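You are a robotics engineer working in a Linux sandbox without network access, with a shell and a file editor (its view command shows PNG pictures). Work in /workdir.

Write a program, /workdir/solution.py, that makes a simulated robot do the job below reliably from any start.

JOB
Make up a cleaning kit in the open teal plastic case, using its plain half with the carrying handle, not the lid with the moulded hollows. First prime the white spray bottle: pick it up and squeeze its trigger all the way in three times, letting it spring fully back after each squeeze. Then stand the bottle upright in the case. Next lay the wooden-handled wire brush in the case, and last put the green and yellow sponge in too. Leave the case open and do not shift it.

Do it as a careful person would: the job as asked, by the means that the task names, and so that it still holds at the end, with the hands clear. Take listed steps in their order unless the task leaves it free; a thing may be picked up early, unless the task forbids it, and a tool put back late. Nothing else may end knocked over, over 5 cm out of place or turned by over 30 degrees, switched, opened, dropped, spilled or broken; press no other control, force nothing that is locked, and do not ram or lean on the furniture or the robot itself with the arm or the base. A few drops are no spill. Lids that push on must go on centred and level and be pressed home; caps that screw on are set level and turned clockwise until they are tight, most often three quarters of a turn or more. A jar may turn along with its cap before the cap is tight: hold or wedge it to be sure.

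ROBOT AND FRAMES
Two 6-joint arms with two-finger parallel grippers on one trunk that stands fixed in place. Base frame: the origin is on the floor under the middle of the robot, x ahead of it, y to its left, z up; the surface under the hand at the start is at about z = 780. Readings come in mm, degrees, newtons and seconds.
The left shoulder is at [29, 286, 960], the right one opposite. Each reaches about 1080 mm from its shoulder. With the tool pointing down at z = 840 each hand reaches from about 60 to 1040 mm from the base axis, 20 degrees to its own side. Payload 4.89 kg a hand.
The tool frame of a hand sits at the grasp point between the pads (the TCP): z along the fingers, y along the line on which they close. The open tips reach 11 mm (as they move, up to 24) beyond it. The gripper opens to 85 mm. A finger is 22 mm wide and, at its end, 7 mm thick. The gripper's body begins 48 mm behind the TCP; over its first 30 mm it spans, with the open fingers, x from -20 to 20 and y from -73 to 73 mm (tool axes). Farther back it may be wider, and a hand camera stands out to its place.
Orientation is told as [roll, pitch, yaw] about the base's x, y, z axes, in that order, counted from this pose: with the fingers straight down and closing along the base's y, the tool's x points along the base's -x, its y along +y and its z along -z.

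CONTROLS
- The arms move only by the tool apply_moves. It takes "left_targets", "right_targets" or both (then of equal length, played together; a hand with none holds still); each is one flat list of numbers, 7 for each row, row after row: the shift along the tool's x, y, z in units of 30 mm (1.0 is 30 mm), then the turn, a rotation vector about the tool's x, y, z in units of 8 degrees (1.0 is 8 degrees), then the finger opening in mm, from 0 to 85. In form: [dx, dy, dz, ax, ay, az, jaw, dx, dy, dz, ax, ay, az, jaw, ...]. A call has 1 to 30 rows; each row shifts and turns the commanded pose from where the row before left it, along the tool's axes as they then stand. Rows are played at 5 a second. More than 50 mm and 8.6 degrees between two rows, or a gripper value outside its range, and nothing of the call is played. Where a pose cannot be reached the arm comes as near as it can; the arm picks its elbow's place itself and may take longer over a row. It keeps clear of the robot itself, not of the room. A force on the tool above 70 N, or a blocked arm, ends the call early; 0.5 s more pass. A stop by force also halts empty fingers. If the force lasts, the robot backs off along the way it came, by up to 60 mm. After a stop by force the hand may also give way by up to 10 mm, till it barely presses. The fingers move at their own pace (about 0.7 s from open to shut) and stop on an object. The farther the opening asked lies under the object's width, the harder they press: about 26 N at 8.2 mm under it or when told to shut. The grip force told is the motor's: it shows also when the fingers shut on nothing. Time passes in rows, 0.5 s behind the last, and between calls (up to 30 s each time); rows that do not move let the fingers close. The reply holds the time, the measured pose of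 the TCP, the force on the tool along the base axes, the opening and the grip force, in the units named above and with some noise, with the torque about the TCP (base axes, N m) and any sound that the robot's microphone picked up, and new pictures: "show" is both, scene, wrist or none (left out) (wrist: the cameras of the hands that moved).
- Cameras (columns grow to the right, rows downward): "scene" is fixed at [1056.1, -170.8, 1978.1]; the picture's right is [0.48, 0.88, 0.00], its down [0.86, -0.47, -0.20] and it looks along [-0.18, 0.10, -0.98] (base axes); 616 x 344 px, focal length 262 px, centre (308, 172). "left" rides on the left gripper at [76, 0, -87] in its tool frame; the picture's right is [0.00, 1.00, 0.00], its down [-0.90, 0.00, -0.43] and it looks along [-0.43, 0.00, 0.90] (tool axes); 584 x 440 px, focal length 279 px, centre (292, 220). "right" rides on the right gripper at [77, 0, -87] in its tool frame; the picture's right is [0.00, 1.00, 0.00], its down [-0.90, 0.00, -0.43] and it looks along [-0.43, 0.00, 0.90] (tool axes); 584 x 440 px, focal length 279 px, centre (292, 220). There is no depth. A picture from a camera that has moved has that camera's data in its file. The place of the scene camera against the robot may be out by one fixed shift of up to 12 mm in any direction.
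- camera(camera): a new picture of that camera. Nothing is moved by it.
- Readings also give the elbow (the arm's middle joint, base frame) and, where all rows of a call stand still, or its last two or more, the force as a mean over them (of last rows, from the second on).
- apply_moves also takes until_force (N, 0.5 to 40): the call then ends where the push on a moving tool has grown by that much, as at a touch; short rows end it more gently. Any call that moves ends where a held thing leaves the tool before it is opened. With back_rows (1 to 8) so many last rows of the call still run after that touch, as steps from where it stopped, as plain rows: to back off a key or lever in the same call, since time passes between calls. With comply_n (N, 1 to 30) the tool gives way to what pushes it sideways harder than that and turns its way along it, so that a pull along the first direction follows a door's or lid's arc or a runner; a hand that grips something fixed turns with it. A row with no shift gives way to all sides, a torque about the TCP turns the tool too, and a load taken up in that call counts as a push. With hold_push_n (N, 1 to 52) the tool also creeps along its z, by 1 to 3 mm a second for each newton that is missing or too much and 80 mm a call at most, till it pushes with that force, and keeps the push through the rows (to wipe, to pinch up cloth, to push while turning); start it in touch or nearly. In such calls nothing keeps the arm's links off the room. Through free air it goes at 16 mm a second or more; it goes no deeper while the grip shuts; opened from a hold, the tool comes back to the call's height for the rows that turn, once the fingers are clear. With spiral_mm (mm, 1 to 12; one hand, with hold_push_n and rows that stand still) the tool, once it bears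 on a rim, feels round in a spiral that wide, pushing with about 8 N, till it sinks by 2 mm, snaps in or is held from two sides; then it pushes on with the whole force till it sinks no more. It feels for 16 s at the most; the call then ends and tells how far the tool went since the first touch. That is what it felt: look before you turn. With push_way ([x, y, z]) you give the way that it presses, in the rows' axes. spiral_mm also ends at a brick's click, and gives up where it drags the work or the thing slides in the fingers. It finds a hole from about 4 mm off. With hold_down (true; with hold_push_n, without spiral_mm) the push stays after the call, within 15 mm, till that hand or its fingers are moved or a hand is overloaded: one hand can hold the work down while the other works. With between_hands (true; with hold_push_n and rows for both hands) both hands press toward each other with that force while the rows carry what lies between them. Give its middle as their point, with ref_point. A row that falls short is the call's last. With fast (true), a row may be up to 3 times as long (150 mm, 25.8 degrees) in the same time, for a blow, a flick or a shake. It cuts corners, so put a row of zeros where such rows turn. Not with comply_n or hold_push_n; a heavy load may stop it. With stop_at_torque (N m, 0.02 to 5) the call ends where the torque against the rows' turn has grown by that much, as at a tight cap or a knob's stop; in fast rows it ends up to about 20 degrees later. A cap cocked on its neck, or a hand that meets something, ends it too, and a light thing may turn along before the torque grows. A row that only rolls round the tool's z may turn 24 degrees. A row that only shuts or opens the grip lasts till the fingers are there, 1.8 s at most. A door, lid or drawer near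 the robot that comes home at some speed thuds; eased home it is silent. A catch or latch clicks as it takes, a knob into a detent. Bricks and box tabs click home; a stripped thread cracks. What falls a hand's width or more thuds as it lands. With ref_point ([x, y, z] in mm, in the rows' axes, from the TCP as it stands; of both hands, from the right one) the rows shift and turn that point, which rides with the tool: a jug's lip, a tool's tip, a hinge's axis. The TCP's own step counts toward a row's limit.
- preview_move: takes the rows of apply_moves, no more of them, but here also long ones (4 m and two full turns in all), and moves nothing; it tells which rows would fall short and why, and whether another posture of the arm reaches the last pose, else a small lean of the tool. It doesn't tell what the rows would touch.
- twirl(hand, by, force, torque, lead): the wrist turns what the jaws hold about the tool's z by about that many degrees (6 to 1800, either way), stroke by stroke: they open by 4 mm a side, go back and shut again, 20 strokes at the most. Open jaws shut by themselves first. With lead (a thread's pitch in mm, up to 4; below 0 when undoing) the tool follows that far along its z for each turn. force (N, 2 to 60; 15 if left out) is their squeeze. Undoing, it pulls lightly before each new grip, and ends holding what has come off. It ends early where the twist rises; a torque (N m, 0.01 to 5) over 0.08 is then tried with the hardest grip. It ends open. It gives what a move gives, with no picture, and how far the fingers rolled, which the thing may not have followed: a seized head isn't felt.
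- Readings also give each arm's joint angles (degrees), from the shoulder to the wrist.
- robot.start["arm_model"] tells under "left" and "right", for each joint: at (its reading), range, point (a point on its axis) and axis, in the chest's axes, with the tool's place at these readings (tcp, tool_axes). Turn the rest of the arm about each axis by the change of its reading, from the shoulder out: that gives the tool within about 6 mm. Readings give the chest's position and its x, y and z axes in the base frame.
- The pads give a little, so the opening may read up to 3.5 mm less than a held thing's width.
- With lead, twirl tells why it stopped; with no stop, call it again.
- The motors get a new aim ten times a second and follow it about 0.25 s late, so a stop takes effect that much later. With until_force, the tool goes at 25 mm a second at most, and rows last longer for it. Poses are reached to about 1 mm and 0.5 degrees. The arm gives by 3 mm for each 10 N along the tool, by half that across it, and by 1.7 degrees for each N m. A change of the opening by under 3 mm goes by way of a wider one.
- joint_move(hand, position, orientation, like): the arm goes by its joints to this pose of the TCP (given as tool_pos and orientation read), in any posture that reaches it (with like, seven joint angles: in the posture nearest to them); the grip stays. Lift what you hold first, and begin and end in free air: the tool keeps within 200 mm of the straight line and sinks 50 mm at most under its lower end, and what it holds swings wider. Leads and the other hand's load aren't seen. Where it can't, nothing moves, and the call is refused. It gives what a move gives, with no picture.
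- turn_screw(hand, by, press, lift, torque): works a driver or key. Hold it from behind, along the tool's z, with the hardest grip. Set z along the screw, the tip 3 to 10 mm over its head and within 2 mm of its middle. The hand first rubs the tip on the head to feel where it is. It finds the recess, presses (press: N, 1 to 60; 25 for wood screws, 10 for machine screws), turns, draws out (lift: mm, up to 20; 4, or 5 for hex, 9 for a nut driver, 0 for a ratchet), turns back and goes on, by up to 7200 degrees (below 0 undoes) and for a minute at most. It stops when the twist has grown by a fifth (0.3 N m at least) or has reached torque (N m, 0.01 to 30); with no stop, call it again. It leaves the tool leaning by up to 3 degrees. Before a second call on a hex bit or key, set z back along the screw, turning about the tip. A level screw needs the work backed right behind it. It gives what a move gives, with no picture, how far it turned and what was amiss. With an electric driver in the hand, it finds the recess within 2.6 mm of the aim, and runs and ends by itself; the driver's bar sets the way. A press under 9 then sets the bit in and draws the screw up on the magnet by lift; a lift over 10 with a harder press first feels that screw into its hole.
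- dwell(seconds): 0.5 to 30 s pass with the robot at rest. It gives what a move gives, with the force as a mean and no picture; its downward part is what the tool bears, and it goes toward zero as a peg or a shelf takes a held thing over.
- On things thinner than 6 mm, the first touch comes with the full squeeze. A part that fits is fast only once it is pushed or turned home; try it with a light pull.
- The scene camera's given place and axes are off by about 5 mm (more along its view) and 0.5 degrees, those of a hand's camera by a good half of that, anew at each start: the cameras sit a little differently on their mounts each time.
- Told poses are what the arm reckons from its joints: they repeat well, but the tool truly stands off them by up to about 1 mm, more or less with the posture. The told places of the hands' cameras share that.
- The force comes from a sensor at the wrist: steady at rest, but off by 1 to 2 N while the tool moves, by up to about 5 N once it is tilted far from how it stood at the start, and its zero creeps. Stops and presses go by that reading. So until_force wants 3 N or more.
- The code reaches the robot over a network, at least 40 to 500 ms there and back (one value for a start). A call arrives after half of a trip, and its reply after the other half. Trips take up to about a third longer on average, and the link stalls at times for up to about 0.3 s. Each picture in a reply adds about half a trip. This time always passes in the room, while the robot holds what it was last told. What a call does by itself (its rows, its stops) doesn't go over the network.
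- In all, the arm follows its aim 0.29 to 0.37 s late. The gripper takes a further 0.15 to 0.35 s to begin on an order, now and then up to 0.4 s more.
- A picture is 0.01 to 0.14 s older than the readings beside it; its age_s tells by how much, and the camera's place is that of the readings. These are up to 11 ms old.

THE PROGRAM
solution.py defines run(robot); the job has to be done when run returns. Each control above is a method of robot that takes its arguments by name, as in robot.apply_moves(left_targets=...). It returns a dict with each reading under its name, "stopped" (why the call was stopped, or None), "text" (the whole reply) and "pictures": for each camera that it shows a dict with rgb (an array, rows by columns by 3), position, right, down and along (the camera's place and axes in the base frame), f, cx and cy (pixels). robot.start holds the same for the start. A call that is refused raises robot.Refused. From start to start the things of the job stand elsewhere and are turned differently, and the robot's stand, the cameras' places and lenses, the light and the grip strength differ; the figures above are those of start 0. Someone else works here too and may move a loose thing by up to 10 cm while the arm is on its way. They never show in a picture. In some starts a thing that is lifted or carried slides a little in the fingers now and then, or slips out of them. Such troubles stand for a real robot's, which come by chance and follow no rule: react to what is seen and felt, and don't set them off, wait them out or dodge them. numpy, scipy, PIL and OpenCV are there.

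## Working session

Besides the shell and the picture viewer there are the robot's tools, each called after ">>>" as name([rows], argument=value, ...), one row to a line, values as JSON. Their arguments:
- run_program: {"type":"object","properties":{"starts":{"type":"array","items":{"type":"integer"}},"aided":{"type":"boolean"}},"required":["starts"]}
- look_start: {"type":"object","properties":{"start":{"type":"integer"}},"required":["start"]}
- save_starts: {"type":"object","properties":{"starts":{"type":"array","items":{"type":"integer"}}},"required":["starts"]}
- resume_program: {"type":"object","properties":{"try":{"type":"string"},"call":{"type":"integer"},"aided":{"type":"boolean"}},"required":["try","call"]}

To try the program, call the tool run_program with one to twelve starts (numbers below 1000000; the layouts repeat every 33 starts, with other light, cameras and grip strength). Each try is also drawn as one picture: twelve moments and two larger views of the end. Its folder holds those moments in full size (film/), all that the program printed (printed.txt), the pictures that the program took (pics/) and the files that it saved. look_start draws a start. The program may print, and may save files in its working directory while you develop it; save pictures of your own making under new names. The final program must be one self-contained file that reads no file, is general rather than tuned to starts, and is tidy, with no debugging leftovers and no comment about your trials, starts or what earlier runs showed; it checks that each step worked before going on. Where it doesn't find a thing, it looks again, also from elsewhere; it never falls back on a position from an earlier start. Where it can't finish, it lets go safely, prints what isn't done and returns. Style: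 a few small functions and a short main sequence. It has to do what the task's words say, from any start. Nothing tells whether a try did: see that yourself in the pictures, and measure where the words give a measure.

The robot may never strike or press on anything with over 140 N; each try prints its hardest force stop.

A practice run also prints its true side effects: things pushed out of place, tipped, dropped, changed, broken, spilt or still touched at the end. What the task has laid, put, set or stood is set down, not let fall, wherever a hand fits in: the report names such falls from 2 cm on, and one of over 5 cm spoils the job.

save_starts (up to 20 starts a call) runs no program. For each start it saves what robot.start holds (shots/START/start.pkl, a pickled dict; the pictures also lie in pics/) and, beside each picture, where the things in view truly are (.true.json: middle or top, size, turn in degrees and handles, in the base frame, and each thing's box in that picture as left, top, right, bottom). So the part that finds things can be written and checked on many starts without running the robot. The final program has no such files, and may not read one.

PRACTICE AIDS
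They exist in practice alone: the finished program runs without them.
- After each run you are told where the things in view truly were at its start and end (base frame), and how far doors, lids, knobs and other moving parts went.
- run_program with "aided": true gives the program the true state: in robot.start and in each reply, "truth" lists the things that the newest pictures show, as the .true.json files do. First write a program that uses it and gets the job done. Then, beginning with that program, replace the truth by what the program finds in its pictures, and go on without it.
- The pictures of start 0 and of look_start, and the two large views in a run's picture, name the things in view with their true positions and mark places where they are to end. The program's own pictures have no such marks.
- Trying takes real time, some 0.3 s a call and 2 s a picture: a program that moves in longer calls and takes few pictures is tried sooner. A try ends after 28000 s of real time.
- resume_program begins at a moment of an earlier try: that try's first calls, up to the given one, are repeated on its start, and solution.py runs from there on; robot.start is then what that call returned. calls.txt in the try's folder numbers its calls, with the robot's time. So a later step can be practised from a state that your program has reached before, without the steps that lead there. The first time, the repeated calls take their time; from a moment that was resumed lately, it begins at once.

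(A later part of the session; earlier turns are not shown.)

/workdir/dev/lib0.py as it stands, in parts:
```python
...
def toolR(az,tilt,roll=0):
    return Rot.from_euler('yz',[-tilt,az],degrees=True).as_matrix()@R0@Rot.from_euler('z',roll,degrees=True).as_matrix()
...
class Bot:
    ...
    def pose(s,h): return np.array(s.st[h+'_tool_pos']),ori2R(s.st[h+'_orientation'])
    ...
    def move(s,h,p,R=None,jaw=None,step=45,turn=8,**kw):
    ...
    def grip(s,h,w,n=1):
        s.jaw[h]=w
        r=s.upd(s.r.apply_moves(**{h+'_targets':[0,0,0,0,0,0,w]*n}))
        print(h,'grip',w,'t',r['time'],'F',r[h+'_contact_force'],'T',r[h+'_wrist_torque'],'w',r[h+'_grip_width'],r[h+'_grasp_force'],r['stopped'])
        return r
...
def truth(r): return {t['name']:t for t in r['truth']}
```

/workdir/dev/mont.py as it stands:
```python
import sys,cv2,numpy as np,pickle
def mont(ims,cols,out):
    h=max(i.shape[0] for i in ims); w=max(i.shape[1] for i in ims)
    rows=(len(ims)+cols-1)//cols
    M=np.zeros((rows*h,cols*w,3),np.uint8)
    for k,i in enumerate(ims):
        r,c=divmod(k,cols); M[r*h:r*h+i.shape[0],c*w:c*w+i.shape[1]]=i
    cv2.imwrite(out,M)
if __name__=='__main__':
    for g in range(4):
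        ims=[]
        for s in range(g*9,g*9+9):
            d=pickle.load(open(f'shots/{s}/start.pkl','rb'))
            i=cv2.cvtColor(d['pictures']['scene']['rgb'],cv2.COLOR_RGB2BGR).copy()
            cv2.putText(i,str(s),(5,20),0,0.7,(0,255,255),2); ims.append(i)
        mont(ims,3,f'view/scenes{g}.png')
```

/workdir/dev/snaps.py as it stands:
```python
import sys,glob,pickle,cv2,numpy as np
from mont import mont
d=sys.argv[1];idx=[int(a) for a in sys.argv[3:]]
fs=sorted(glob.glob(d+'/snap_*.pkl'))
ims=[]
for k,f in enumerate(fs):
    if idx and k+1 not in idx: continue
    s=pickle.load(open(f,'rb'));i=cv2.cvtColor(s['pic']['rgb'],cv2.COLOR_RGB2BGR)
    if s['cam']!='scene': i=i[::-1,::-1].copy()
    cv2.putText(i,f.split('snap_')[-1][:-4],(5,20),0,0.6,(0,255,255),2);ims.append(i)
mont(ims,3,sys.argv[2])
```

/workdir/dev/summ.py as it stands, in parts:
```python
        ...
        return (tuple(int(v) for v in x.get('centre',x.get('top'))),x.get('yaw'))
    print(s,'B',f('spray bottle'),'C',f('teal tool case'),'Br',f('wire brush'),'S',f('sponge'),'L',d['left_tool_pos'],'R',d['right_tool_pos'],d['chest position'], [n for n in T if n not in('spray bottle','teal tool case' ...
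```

View /workdir/view/a.png

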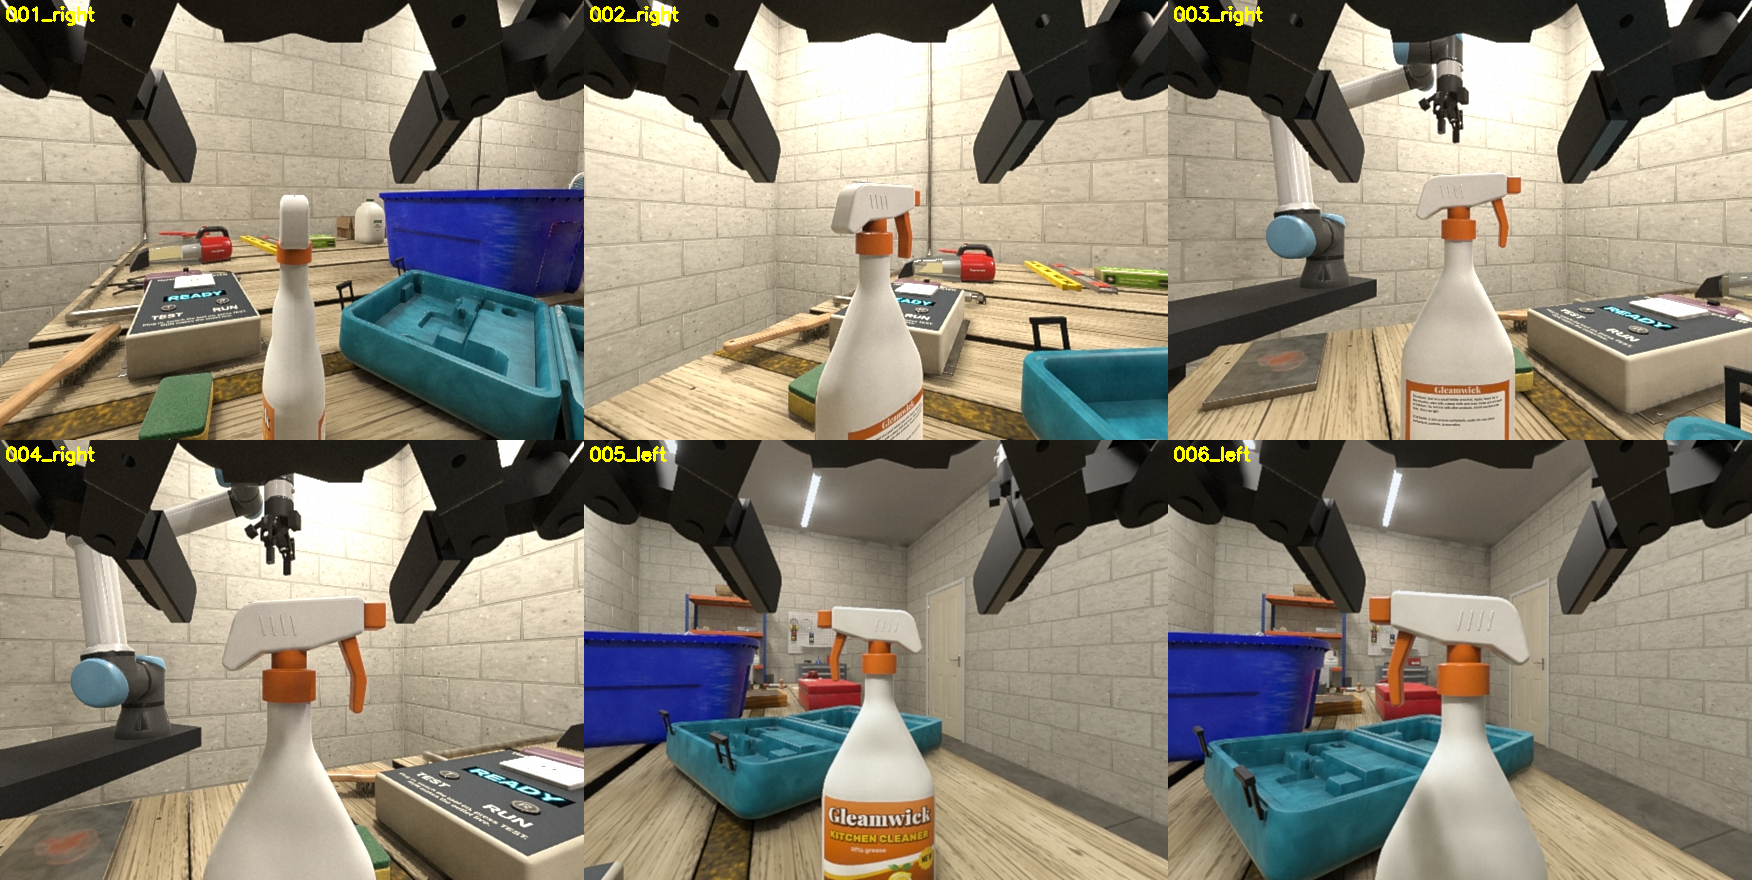

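View /workdir/view/b.png

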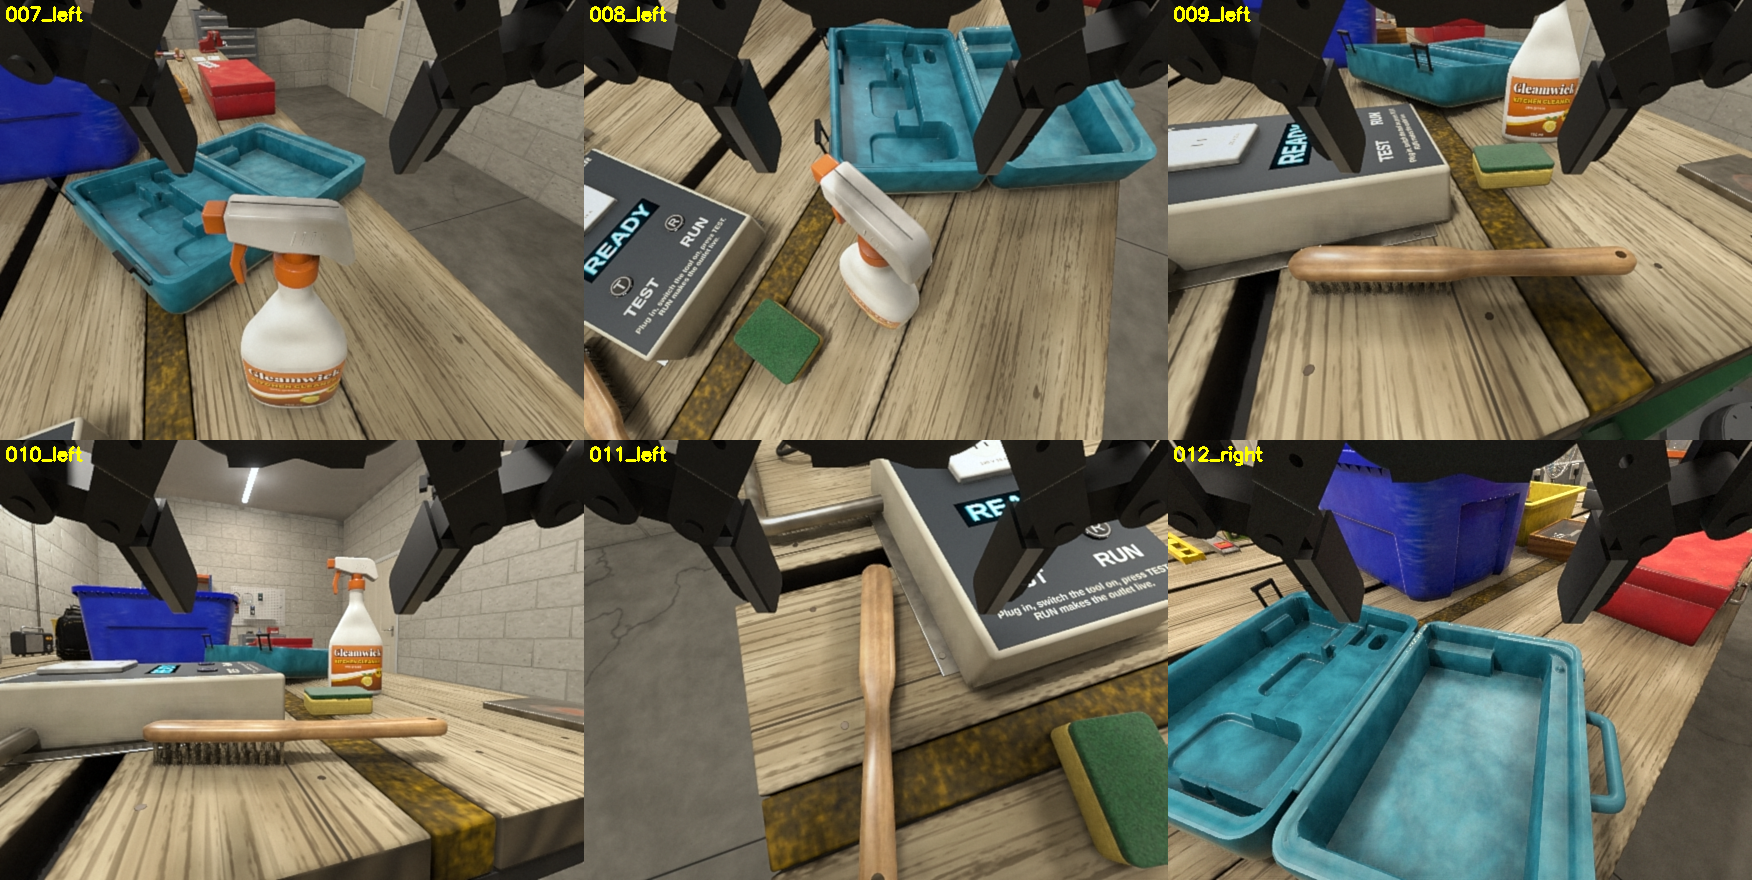

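```bash
cd /workdir; cat > dev/rect.py <<'E'
import pickle,cv2,numpy as np,glob
from mont import mont
def unit(az): return np.array([np.cos(np.radians(az)),np.sin(np.radians(az)),0])
def proj(pic,P):
    d=P-pic['position'];z=d@pic['along']
    return np.stack([pic['cx']+pic['f']*(d@pic['right'])/z,pic['cy']+pic['f']*(d@pic['down'])/z],-1)
def rect(pic,o,u,v,ur,vr,sc=3,grid=20):
    U,V=np.meshgrid(np.arange(ur[0],ur[1],1/sc),np.arange(vr[1],vr[0],-1/sc))
    P=np.array(o,float)+U[...,None]*u+V[...,None]*v
    m=proj(pic,P).astype(np.float32)-0.5
    im=cv2.remap(cv2.cvtColor(pic['rgb'],cv2.COLOR_RGB2BGR),m[...,0],m[...,1],cv2.INTER_CUBIC)
    ov=im.copy()
    for a in range(int(np.ceil(ur[0]/grid))*grid,ur[1],grid):
        x=int((a-ur[0])*sc);cv2.line(ov,(x,0),(x,im.shape[0]),(255,0,0),1)
    for a in range(int(np.ceil(vr[0]/grid))*grid,vr[1],grid):
        y=int((vr[1]-a)*sc);cv2.line(ov,(0,y),(im.shape[1],y),(255,0,0),1)
    im=cv2.addWeighted(im,.65,ov,.35,0)
    for a in range(int(np.ceil(ur[0]/grid))*grid,ur[1],grid):
        cv2.putText(im,str(a),(int((a-ur[0])*sc),12),0,.4,(0,0,255),1)
    for a in range(int(np.ceil(vr[0]/grid))*grid,vr[1],grid):
        cv2.putText(im,str(a),(0,int((vr[1]-a)*sc)),0,.4,(0,0,255),1)
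    return im
def snap(d,k): return pickle.load(open(glob.glob(f'{d}/snap_{k:03d}*')[0],'rb'))
if __name__=='__main__':
    d='runs/003_start0';Z=np.array([0,0,1.])
    a=[rect(snap(d,k)['pic'],[738,-5,780],unit(24+(90 if k==1 else 0)),Z,(-70,70),(0,290),3,10 if 0 else 20) for k in (4,6,5,1)]
    mont(a,4,'view/a.png')
    a=[rect(snap(d,10)['pic'],[705,332,780],unit(27),Z,(-150,150),(-10,60),3),rect(snap(d,11)['pic'],[705,332,814],unit(27),unit(117),(-150,150),(-35,35),3)]
    c=[rect(snap(d,12)['pic'],[969,-408,z],unit(-19),unit(71),(-220,220),(-200,200),2) for z in(852,788)]
    mont([np.vstack(a)],1,'view/b.png');mont(c,2,'view/c.png')
E
python3 dev/rect.py
```

```text
(no output)
```

View /workdir/view/a.png

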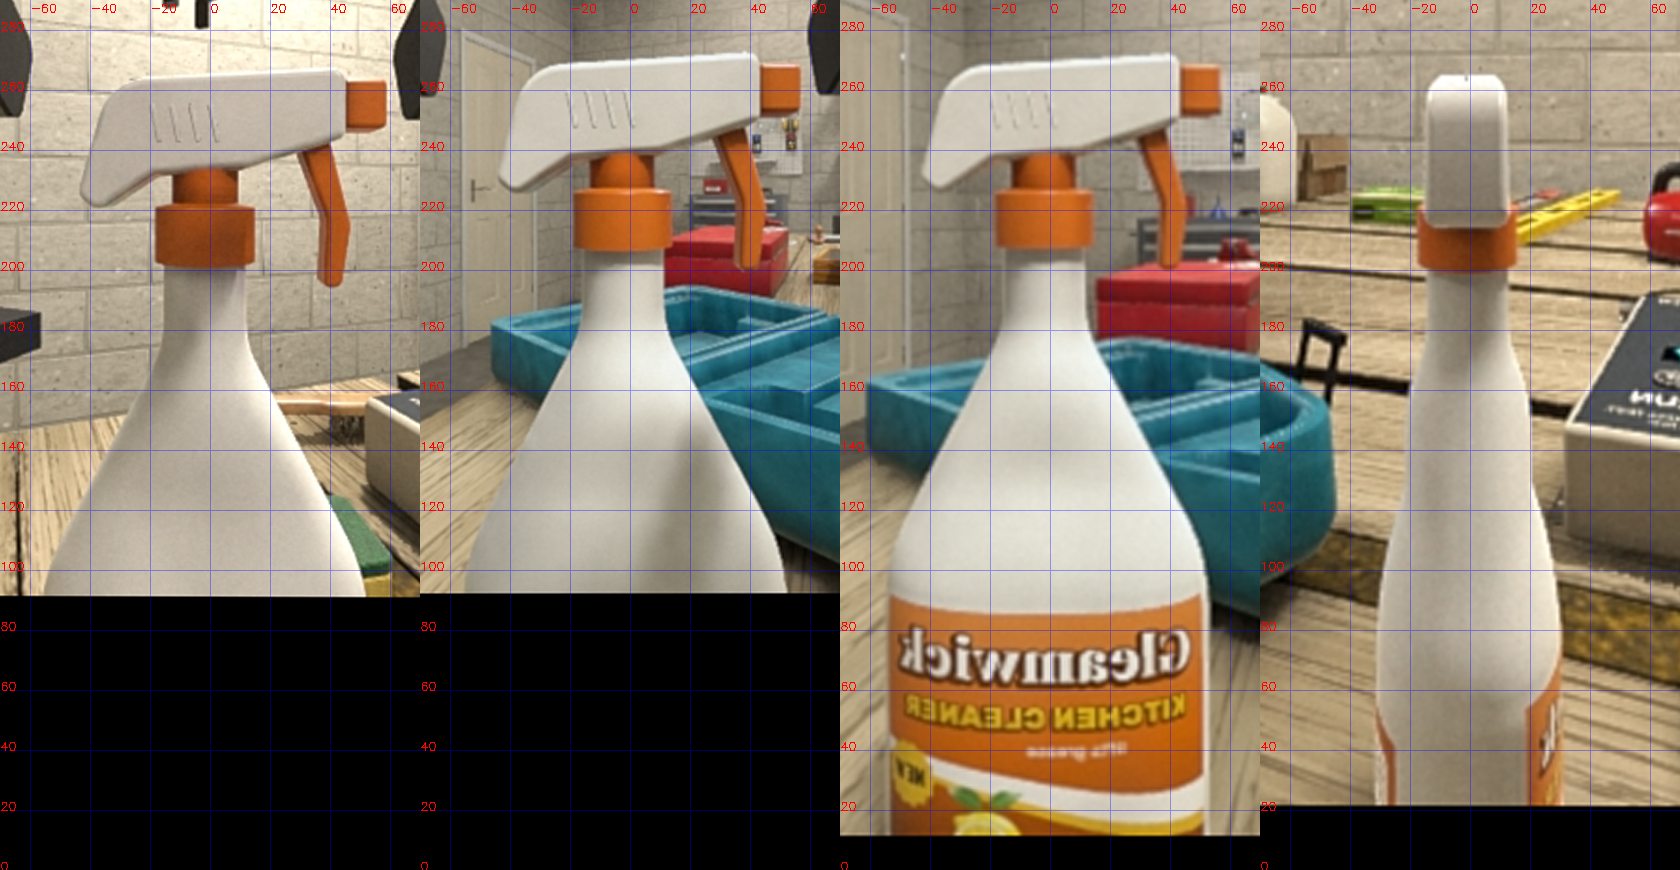

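View /workdir/view/b.png

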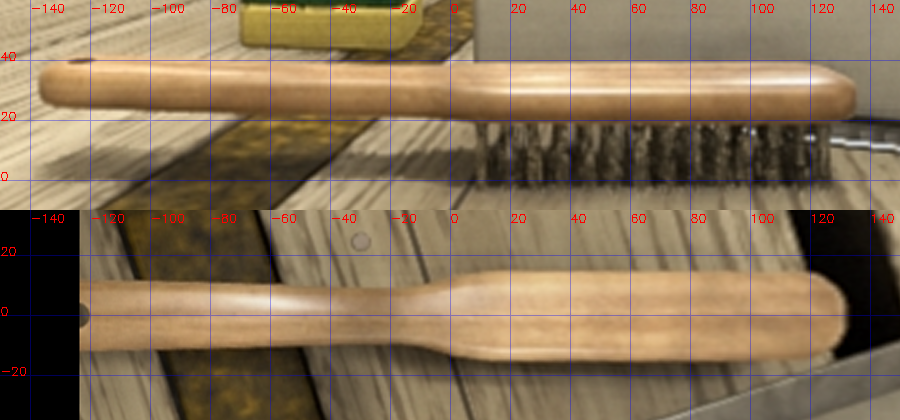

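View /workdir/view/c.png

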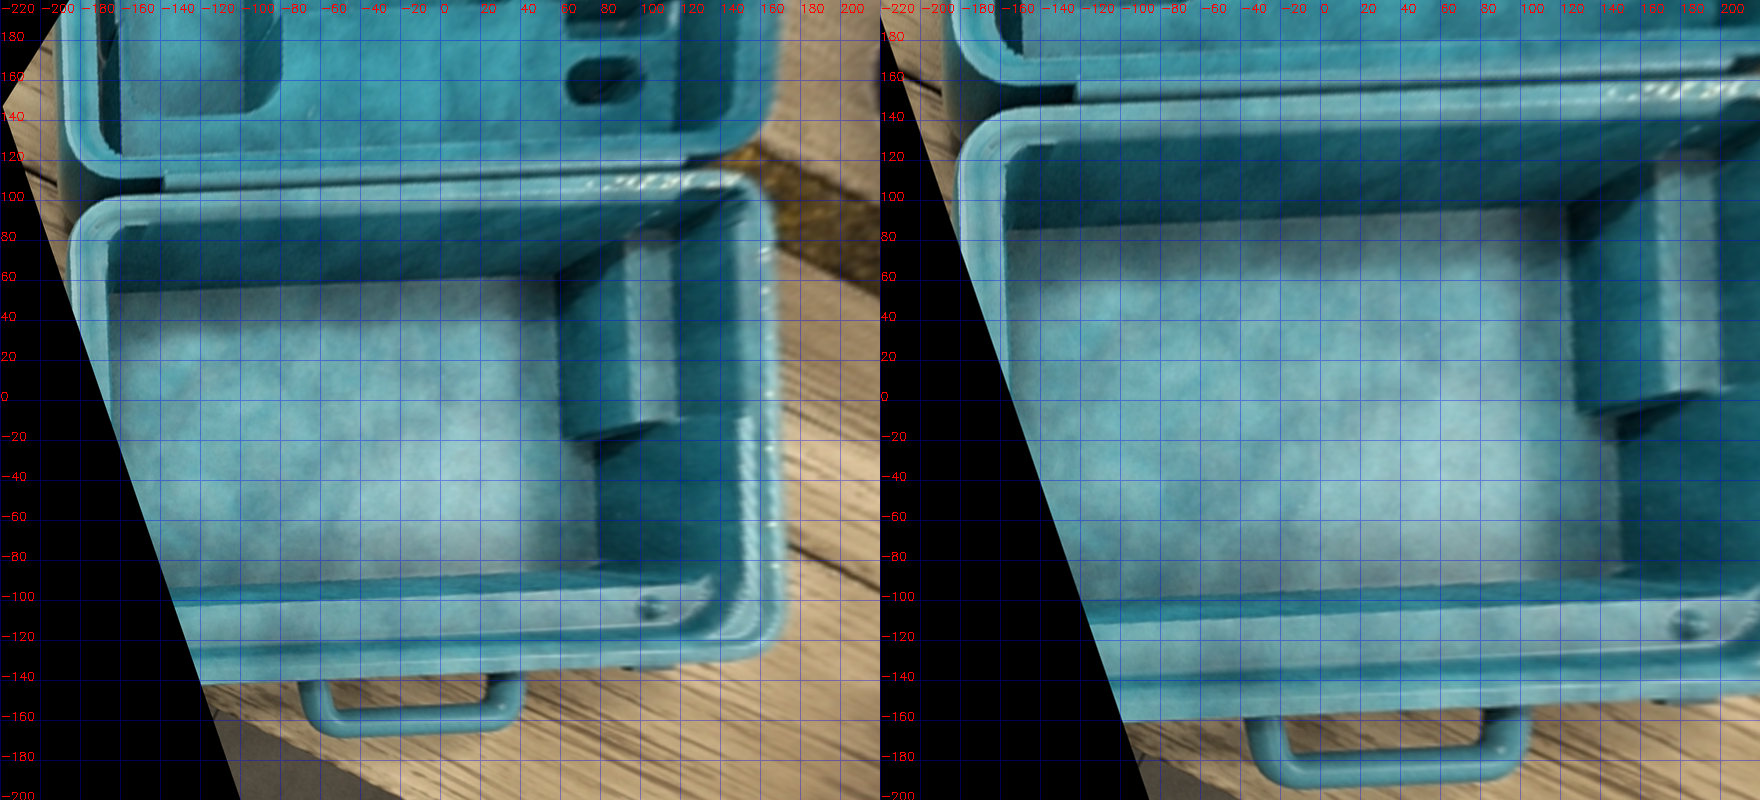

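```bash
cd /workdir; cat > dev/e2.py <<'E'
def tr(b,c='left'):
    r=b.snap(c);T=truth(r)
    for n in T:
        if 'bottle' in n: print('   ',{k:v for k,v in T[n].items() if k in('name','centre','yaw','tilt','now','foot_top_z')})
def run(robot):
    b=Bot(robot);T=truth(robot.start);B=T['spray bottle'];az=(B['yaw']+360)%360-180
    c=np.array(B['centre'])-2*unit(az);c[2]=780
    b.move('left',[450,350,1150],toolR(-30,30))
    R=toolR(az,45);g=c+[0,0,260]-4*unit(az)
    b.move('right',[600,-200,1180],R)
    b.move('right',g-80*R[:,2],R,jaw=70);b.snap('right')
    b.move('right',g,R);b.grip('right',0);b.snap('right')
    print(robot.dwell(seconds=.5)['right_contact_force'])
    r=b.move('right',g+[0,0,50],R);print(robot.dwell(seconds=.5)['text']);tr(b,'right')
    az=25;g=np.array([650,-80,780+260+50.]);R=toolR(az,45)
    b.move('right',g,R)
    n=g+4*unit(az)-[0,0,260]
    p=n+15*unit(az)+[0,0,207];L=toolR(az-90,85)
    b.move('left',p-130*L[:,2],L);tr(b)
    b.move('left',p-8*L[:,2],L);tr(b);b.snap('scene')
    for w in(70,64,60,56,52,48,44,40,0,70,0,70,0,70):
        r=b.grip('left',w,3);print(r['right_contact_force'],r['right_wrist_torque'],r['right_grip_width'],[l for l in r['text'].split('\n') if 'sound' in l or 'hear' in l]);tr(b)
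    b.move('left',p-130*L[:,2],L,jaw=85)
    b.move('left',[450,350,1150],toolR(-30,30))
    C=np.array(T['teal tool case']['top']);R=toolR(-10,45)
    b.move('right',g+[0,0,60],toolR(az,45))
    b.move('right',C+[0,0,360],R);tr(b,'right')
    b.move('right',C+[0,0,275],R)
    r=b.move('right',C+[0,0,245],R,until_force=4,step=5);print(r['text'])
    b.grip('right',60);tr(b,'right')
    b.move('right',b.pose('right')[0]-90*R[:,2],R);tr(b,'right')
E
cat dev/lib0.py dev/e2.py > solution.py
```

```text
(no output)
```

>>> run_program(starts=[0], aided=true)

```text
start 0: the program ran to its end; ended at 62 s after 56 calls; force stops 0; side effects: none; picture: runs/004_start0/film.png
truly, at the start (base frame, mm): spray bottle middle [738.0, -5.0, 915.0], turned -156.0 degrees; teal tool case top [969.0, -408.0, 788.0], turned -19.0 degrees; wire brush middle [705.0, 332.0, 800.0], turned 27.0 degrees; sponge middle [728.0, 134.0, 796.0]; tool case middle [959.0, -441.0, 816.0], turned -16.0 degrees; steel surface plate middle [417.0, 35.0, 786.0], turned -45.0 degrees; tester test key middle [849.0, 286.0, 852.0], slid to -0.0 (shut 0.0, open 2.0)
truly, at the end (base frame, mm): spray bottle middle [994.0, -414.0, 923.0], turned 170.0 degrees; spray bottle trigger middle [1030.0, -421.0, 1013.0], turned to -0.0 degrees (shut 0.0, open 20.0); wire brush middle [705.0, 332.0, 800.0], turned 27.0 degrees; sponge middle [728.0, 134.0, 796.0]; tool case middle [959.0, -441.0, 816.0], turned -16.0 degrees; tool case lid middle [1035.0, -182.0, 816.0], turned to 175.0 degrees (shut 0.0, open 175.0)
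truly, parts that move: tester test key slides from 0 (shut) to 2 (open) mm: -0 at the start, -0 to -0 on the way, -0 at the end; outer tool case latch turns from 0 (shut) to 100 (open) degrees: 17 at the start, 17 to 17 on the way, 17 at the end; tester run key slides from 0 (shut) to 2 (open) mm: -0 at the start, -0 to -0 on the way, -0 at the end; tool case lid turns from 0 (shut) to 175 (open) degrees: 175 at the start, 175 to 175 on the way, 175 at the end; spray bottle trigger turns from 0 (shut) to 20 (open) degrees: -0 at the start, -0 to 20 on the way, -0 at the end; inner tool case latch turns from 0 (shut) to 100 (open) degrees: 17 at the start, 17 to 17 on the way, 17 at the end
right t 51.7 err [-0.5 -0.5  0.3] 0.3 F [-0.7, 1.3, -10.0] T [-0.09, -0.17, -0.1] w 23.9 26.0 q [16.4, 6.9, 0.0, 102.8, 154.7, 84.0, -6.1]
right t 55.4 err [0.3 1.9 0.2] 0.5 F [0.8, 0.3, -10.1] T [-0.04, -0.09, 0.04] w 23.9 25.6 q [-7.1, 39.3, 0.0, 56.4, 140.3, 91.7, 1.9]
    {'name': 'spray bottle', 'centre': [983.0, -409.0, 1022.0], 'yaw': 170.0, 'tilt': 4, 'foot_top_z': [884.0, 1160.0]}
    {'name': 'spray bottle trigger', 'centre': [1013.0, -414.0, 1114.0], 'now': -0.0}
right t 56.8 err [ 0.6 -0.3 -0.1] 0.1 F [1.3, 1.3, -10.3] T [-0.15, -0.09, -0.05] w 23.9 25.7 q [-7.1, 41.8, 0.0, 64.9, 151.9, 92.2, 2.0]
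STOP stopped in row 5 (right hand): the force on the tool changed by as much as was asked; the commanded pose now lies on the row's line, as far along as the tool got
right t 58.4 err [ 0.5 -0.7 18.6] 0.4 F [1.1, 1.0, -7.1] T [-0.18, -0.16, -0.03] w 23.9 26.0 q [-7.2, 42.4, 0.0, 65.9, 153.5, 92.2, 2.0]
time: 58.4
left_tool_pos: [449.2, 350.4, 1148.7]
left_orientation: [-0.3, -30.2, -29.9]
left_contact_force: [0.3, 0.4, 0.7]
left_wrist_torque: [-0.03, 0.07, -0.05]
left_grip_width: 85.2
left_grasp_force: 0.1
left_joint angles: [-26.5, -33.8, 0.0, 121.7, 105.4, 65.1, -52.6]
left_elbow: [-148.0, 307.9, 1313.1]
right_tool_pos: [969.5, -408.7, 1051.6]
right_orientation: [-0.2, -45.3, -10.0]
right_contact_force: [1.1, 1.0, -7.1]
right_wrist_torque: [-0.18, -0.16, -0.03]
right_grip_width: 23.9
right_grasp_force: 26.0
right_joint angles: [-7.2, 42.4, 0.0, 65.9, 153.5, 92.2, 2.0]
right_elbow: [344.8, -448.9, 1273.9]
right joints allow a turn about the tool's z of: [170.0, -170.0]
chest position: [0.2, -0.0, 960.0]
chest axes: [[1.0, 0.0, -0.0002], [0.0, 1.0, 0.0001], [0.0002, -0.0001, 1.0]]
stopped in row 5 (right hand): the force on the tool changed by as much as was asked; the commanded pose now lies on the row's line, as far along as the tool got
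right grip 60 t 60.5 F [0.5, 1.1, -1.9] T [-0.13, -0.21, -0.02] w 60.8 0.0 None
    {'name': 'spray bottle', 'centre': [994.0, -414.0, 923.0], 'yaw': 170.0, 'tilt': 0, 'foot_top_z': [788.0, 1058.0]}
    {'name': 'spray bottle trigger', 'centre': [1030.0, -421.0, 1013.0], 'now': -0.0}
right t 62.0 err [0.3 1.  0.2] 0.1 F [0.2, 1.4, -1.9] T [-0.14, -0.22, -0.06] w 60.8 0.1 q [-6.9, 31.1, 0.0, 75.1, 151.2, 92.2, 2.2]
    {'name': 'spray bottle', 'centre': [994.0, -414.0, 923.0], 'yaw': 170.0, 'tilt': 0, 'foot_top_z': [788.0, 1058.0]}
    {'name': 'spray bottle trigger', 'centre': [1030.0, -421.0, 1013.0], 'now': -0.0}
```

```bash
cd /workdir; grep -v -E '^(left_|right_|chest|time|right joints)' runs/004_start0/printed.txt | head -75 | cut -c1-190; python3 dev/snaps.py runs/004_start0 view/a.png 1 2 3 4 5 6;  python3 dev/snaps.py runs/004_start0 view/b.png 7 9 11 13 15 16
```

```text
left t 1.9 err [ 0.3 -0.3 -0.6] 0.3 F [0.6, 0.1, 0.1] T [-0.01, 0.08, -0.01] w 85.2 0.0 q [-26.1, -33.7, 0.0, 121.7, 106.1, 65.4, -52.0]
right t 3.9 err [-0.9  0.2  0.4] 0.4 F [-1.2, 1.6, -2.1] T [-0.02, -0.37, -0.11] w 85.2 0.1 q [2.7, -8.6, 0.0, 112.8, 147.1, 75.5, -15.5]
right t 5.8 err [0.3 0.6 0.4] 0.4 F [-0.9, 1.5, -1.7] T [-0.05, -0.29, -0.09] w 70.4 0.0 q [20.7, 16.9, 0.0, 98.7, 160.7, 87.3, -2.3]
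right t 7.0 err [ 0.2 -0.2  0.3] 0.3 F [-1.1, 1.9, -1.5] T [-0.09, -0.29, -0.14] w 70.4 0.1 q [21.2, 27.4, 0.0, 92.7, 165.0, 88.2, -1.9]
right grip 0 t 8.8 F [-0.9, 1.2, -1.1] T [-0.09, -0.25, -0.1] w 23.9 25.9 None
[-0.8, 1.3, -1.6]
right t 11.2 err [0.6 0.  0.1] 0.4 F [-0.4, 1.9, -10.7] T [0.0, -0.38, -0.09] w 23.9 25.7 q [21.0, 24.3, 0.0, 89.3, 158.6, 87.8, -2.3]
    {'name': 'spray bottle', 'centre': [739.0, -4.0, 964.0], 'yaw': -155.0, 'tilt': 0, 'foot_top_z': [829.0, 1100.0]}
right t 13.7 err [-1.1  0.1  0.1] 0.2 F [-0.7, 1.4, -10.4] T [-0.03, -0.34, -0.1] w 23.9 25.8 q [16.5, 10.3, 0.0, 108.2, 163.4, 84.2, -5.9]
left t 16.2 err [-2.1  0.2 -0.6] 0.4 F [0.3, 0.0, 1.0] T [0.07, 0.05, -0.05] w 85.2 0.0 q [2.8, 34.2, 0.0, 115.7, 228.4, 28.4, -10.2]
    {'name': 'spray bottle', 'centre': [656.0, -77.0, 964.0], 'yaw': -155.0, 'tilt': 0, 'foot_top_z': [829.0, 1100.0]}
    {'name': 'spray bottle trigger', 'centre': [689.0, -62.0, 1055.0], 'now': -0.0}
left t 17.6 err [-0.1 -0.8  0.2] 0.6 F [0.6, 0.3, 0.8] T [0.03, 0.04, -0.09] w 85.2 0.0 q [14.3, 43.9, 0.0, 97.4, 223.6, 39.2, -5.7]
    {'name': 'spray bottle', 'centre': [656.0, -77.0, 964.0], 'yaw': -155.0, 'tilt': 0, 'foot_top_z': [829.0, 1099.0]}
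    {'name': 'spray bottle trigger', 'centre': [689.0, -62.0, 1055.0], 'now': -0.0}
left grip 70 t 19.6 F [0.4, 0.2, 0.8] T [0.06, 0.01, -0.07] w 70.4 0.1 None
[-1.4, 1.6, -9.0] [-0.09, -0.25, -0.13] 23.9 []
    {'name': 'spray bottle', 'centre': [656.0, -76.0, 964.0], 'yaw': -155.0, 'tilt': 0, 'foot_top_z': [829.0, 1099.0]}
    {'name': 'spray bottle trigger', 'centre': [689.0, -61.0, 1055.0], 'now': -0.0}
left grip 64 t 21.2 F [0.0, -0.2, 1.0] T [0.08, 0.02, -0.03] w 64.5 0.3 None
[-1.0, 1.8, -9.5] [-0.11, -0.28, -0.14] 23.9 []
    {'name': 'spray bottle', 'centre': [656.0, -76.0, 964.0], 'yaw': -155.0, 'tilt': 0, 'foot_top_z': [829.0, 1099.0]}
    {'name': 'spray bottle trigger', 'centre': [689.0, -61.0, 1055.0], 'now': -0.0}
left grip 60 t 22.9 F [-1.3, -0.2, 1.0] T [0.1, 0.05, -0.21] w 62.9 5.8 None
[0.6, 1.9, -9.2] [-0.05, -0.38, 0.03] 23.9 []
    {'name': 'spray bottle', 'centre': [656.0, -76.0, 964.0], 'yaw': -155.0, 'tilt': 0, 'foot_top_z': [829.0, 1100.0]}
    {'name': 'spray bottle trigger', 'centre': [689.0, -61.0, 1055.0], 'now': -0.0}
left grip 56 t 25.1 F [-2.6, -0.3, 0.8] T [0.09, 0.04, -0.09] w 60.1 9.7 None
[1.9, 1.8, -9.0] [-0.08, -0.51, -0.17] 23.9 []
    {'name': 'spray bottle', 'centre': [659.0, -76.0, 965.0], 'yaw': -155.0, 'tilt': 1, 'foot_top_z': [829.0, 1101.0]}
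    {'name': 'spray bottle trigger', 'centre': [688.0, -63.0, 1056.0], 'now': 5.8}
left grip 52 t 26.9 F [-4.4, -0.3, 0.9] T [0.09, 0.02, -0.39] w 56.7 12.1 None
[4.2, 1.8, -7.8] [-0.09, -0.51, 0.09] 23.9 ['heard: click']
    {'name': 'spray bottle', 'centre': [661.0, -75.0, 965.0], 'yaw': -155.0, 'tilt': 2, 'foot_top_z': [828.0, 1102.0]}
    {'name': 'spray bottle trigger', 'centre': [687.0, -63.0, 1056.0], 'now': 11.6}
left grip 48 t 29.1 F [-6.3, 0.4, 0.7] T [0.06, -0.04, -0.42] w 53.6 14.6 None
[6.5, 0.8, -6.5] [-0.14, -0.47, 0.1] 23.9 []
    {'name': 'spray bottle', 'centre': [663.0, -75.0, 965.0], 'yaw': -155.0, 'tilt': 3, 'foot_top_z': [827.0, 1103.0]}
    {'name': 'spray bottle trigger', 'centre': [685.0, -65.0, 1057.0], 'now': 17.5}
left grip 44 t 30.5 F [-7.1, 0.1, 0.8] T [0.06, -0.02, -0.33] w 52.1 21.4 None
[6.7, 0.8, -7.2] [-0.12, -0.61, -0.06] 23.9 []
    {'name': 'spray bottle', 'centre': [665.0, -75.0, 965.0], 'yaw': -155.0, 'tilt': 4, 'foot_top_z': [826.0, 1103.0]}
    {'name': 'spray bottle trigger', 'centre': [685.0, -65.0, 1057.0], 'now': 20.0}
left grip 40 t 32.0 F [-7.4, 0.3, 0.9] T [0.06, -0.04, -0.31] w 52.1 21.3 None
[6.9, 0.7, -7.4] [-0.1, -0.62, -0.04] 23.9 []
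    {'name': 'spray bottle', 'centre': [665.0, -75.0, 965.0], 'yaw': -155.0, 'tilt': 4, 'foot_top_z': [826.0, 1103.0]}
    {'name': 'spray bottle trigger', 'centre': [685.0, -65.0, 1057.0], 'now': 20.0}
left grip 0 t 33.4 F [-7.2, 0.2, 0.7] T [0.03, -0.05, -0.31] w 52.1 21.0 None
[6.8, 0.9, -7.1] [-0.12, -0.6, -0.06] 23.9 []
    {'name': 'spray bottle', 'centre': [665.0, -75.0, 965.0], 'yaw': -155.0, 'tilt': 4, 'foot_top_z': [826.0, 1103.0]}
    {'name': 'spray bottle trigger', 'centre': [685.0, -65.0, 1057.0], 'now': 20.0}
left grip 70 t 36.5 F [1.4, 0.4, 0.8] T [0.07, 0.05, -0.04] w 70.4 0.3 None
[-2.0, 1.5, -9.6] [-0.13, -0.21, -0.14] 23.9 []
    {'name': 'spray bottle', 'centre': [660.0, -75.0, 964.0], 'yaw': -155.0, 'tilt': 3, 'foot_top_z': [826.0, 1101.0]}
    {'name': 'spray bottle trigger', 'centre': [689.0, -61.0, 1056.0], 'now': -0.0}
left grip 0 t 38.9 F [-2.6, 4.8, 0.5] T [-0.14, 0.17, -0.12] w 50.8 25.6 None
[2.2, -3.2, -7.5] [-0.19, -0.52, -0.16] 23.9 ['heard: click']
    {'name': 'spray bottle', 'centre': [666.0, -76.0, 965.0], 'yaw': -156.0, 'tilt': 5, 'foot_top_z': [826.0, 1104.0]}
    {'name': 'spray bottle trigger', 'centre': [684.0, -67.0, 1057.0], 'now': 20.0}
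left grip 70 t 41.8 F [3.2, -0.4, 1.3] T [0.11, 0.06, -0.07] w 70.4 0.7 None
[-3.2, 1.8, -9.6] [-0.13, -0.03, -0.06] 23.9 []
    {'name': 'spray bottle', 'centre': [661.0, -74.0, 963.0], 'yaw': -155.0, 'tilt': 4, 'foot_top_z': [825.0, 1102.0]}
    {'name': 'spray bottle trigger', 'centre': [689.0, -61.0, 1056.0], 'now': -0.0}
left grip 0 t 43.8 F [-1.3, 4.6, 1.3] T [-0.03, 0.18, -0.02] w 49.9 26.0 None
[0.8, -2.4, -8.4] [-0.21, -0.43, -0.26] 23.9 ['heard: click']
    {'name': 'spray bottle', 'centre': [665.0, -76.0, 965.0], 'yaw': -156.0, 'tilt': 5, 'foot_top_z': [825.0, 1104.0]}
    {'name': 'spray bottle trigger', 'centre': [684.0, -66.0, 1057.0], 'now': 20.0}
left grip 70 t 46.5 F [3.3, -0.1, -0.3] T [0.02, 0.06, -0.09] w 70.7 1.3 None
[-4.2, 1.8, -8.9] [-0.1, -0.18, -0.12] 23.9 []
    {'name': 'spray bottle', 'centre': [661.0, -73.0, 964.0], 'yaw': -155.0, 'tilt': 4, 'foot_top_z': [826.0, 1102.0]}
    {'name': 'spray bottle trigger', 'centre': [689.0, -61.0, 1056.0], 'now': -0.0}
left t 47.9 err [ 4.3 -5.   4.6] 1.7 F [0.9, -0.6, 0.6] T [0.05, 0.0, -0.11] w 85.2 0.1 q [3.6, 34.3, 0.0, 114.4, 228.5, 29.8, -10.4]
left t 50.5 err [-1.1  0.1 -1.2] 0.4 F [0.2, 0.5, 0.9] T [-0.05, 0.06, -0.03] w 85.2 0.0 q [-26.6, -33.9, 0.0, 121.7, 105.4, 64.9, -52.7]
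right t 51.7 err [-0.5 -0.5  0.3] 0.3 F [-0.7, 1.3, -10.0] T [-0.09, -0.17, -0.1] w 23.9 26.0 q [16.4, 6.9, 0.0, 102.8, 154.7, 84.0, -6.1]
right t 55.4 err [0.3 1.9 0.2] 0.5 F [0.8, 0.3, -10.1] T [-0.04, -0.09, 0.04] w 23.9 25.6 q [-7.1, 39.3, 0.0, 56.4, 140.3, 91.7, 1.9]
```

View /workdir/view/a.png

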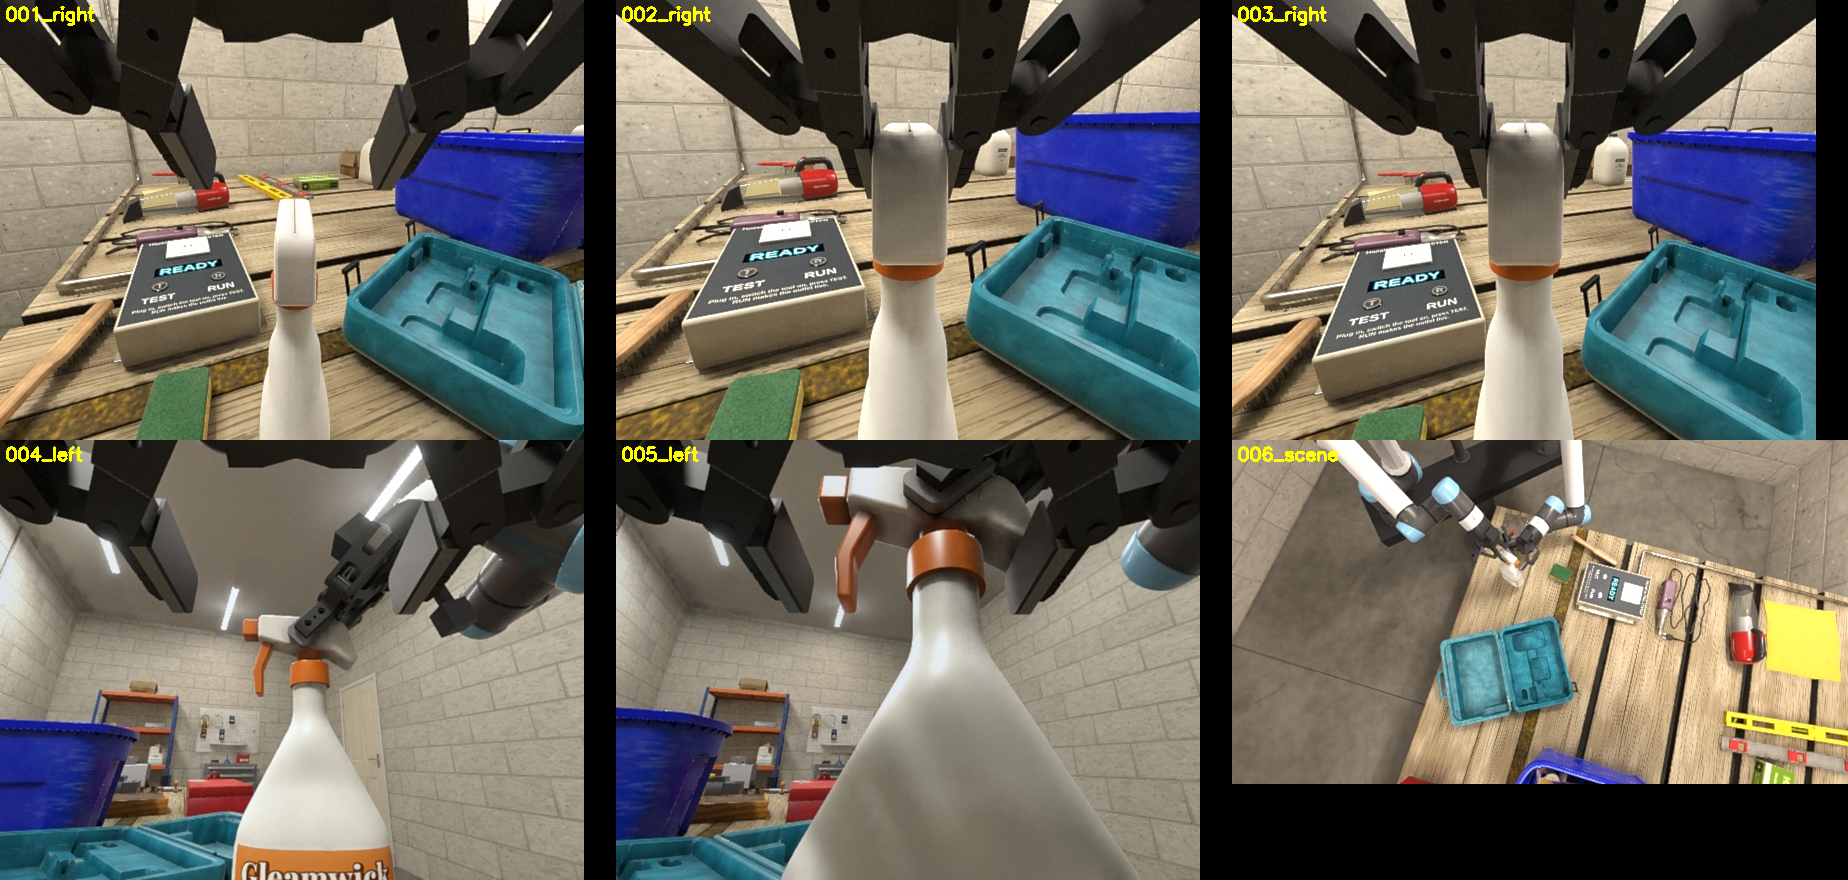

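View /workdir/view/b.png

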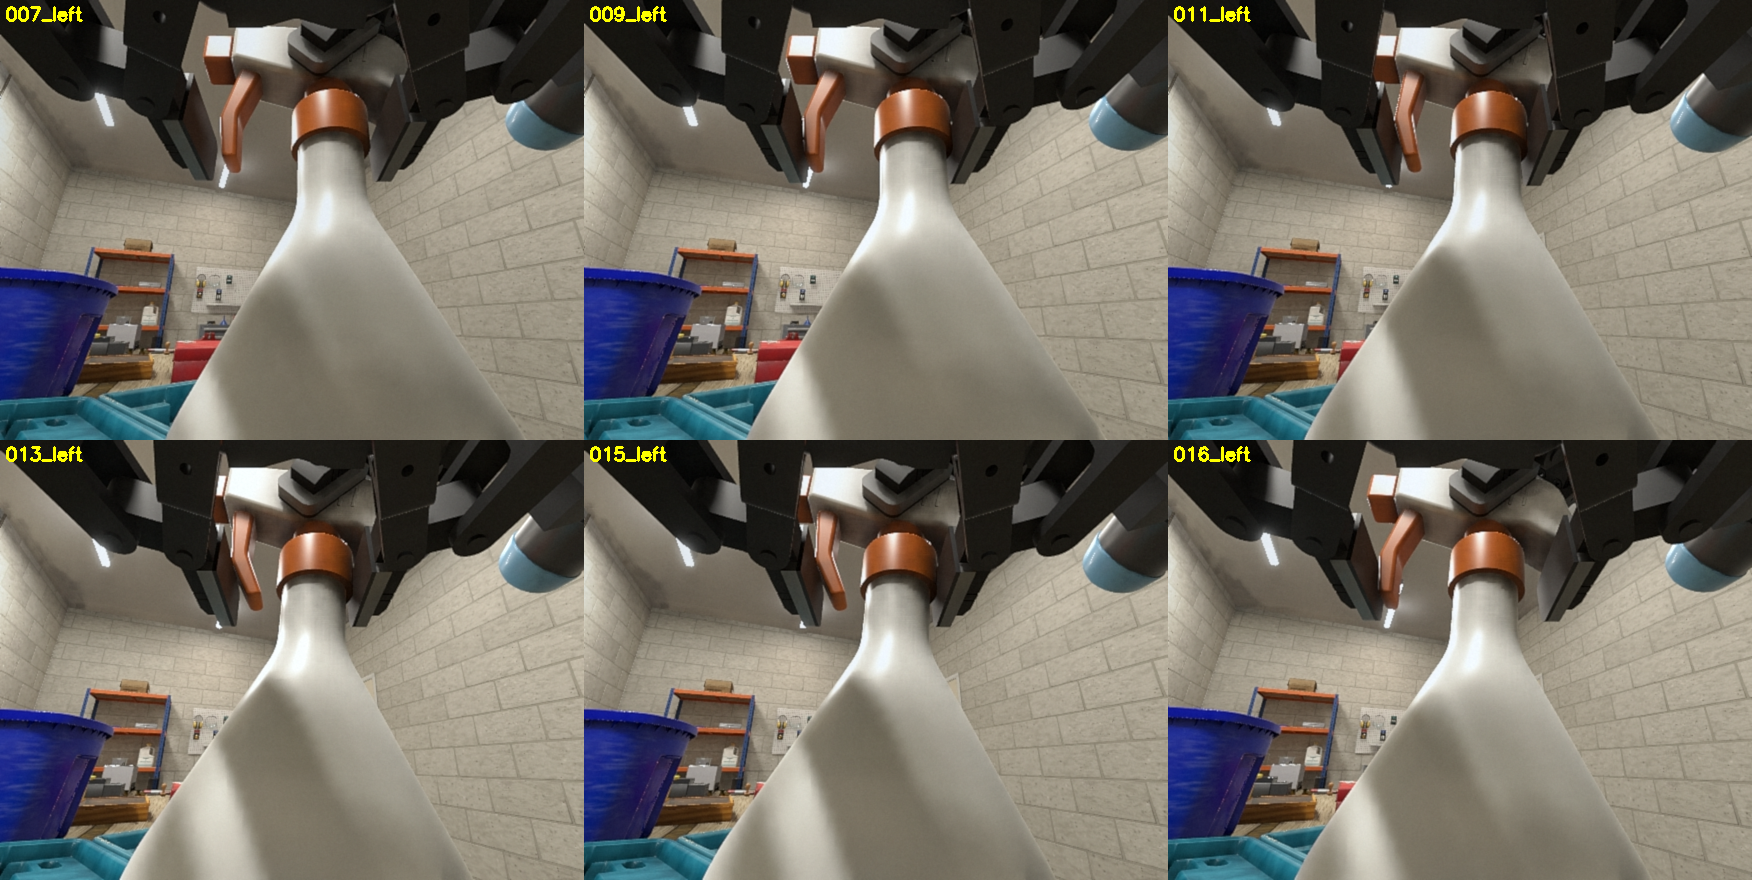

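```bash
cd /workdir; cat > dev/e3.py <<'E'
def run(robot):
    b=Bot(robot)
    b.move('left',[560,220,1300],toolR(-5,12))
    b.move('right',[620,-260,1300],toolR(5,12))
    for c in('left','right','scene'): b.snap(c)
    if abs(robot.start['left_tool_pos'][0]-533.2)<.2:
        b.move('right',[450,-330,1200],toolR(45,65))
        for az,w in((-45,24),(45,24),(45,70)):
            b.move('left',[680,-80,1130],toolR(az,0),jaw=w);b.grip('left',w,2);r=b.snap('right')
            pickle.dump(b.pose('left'),open(f'pose_{b.n}.pkl','wb'))
E
cat dev/lib0.py dev/e3.py > solution.py
```

```text
(no output)
```

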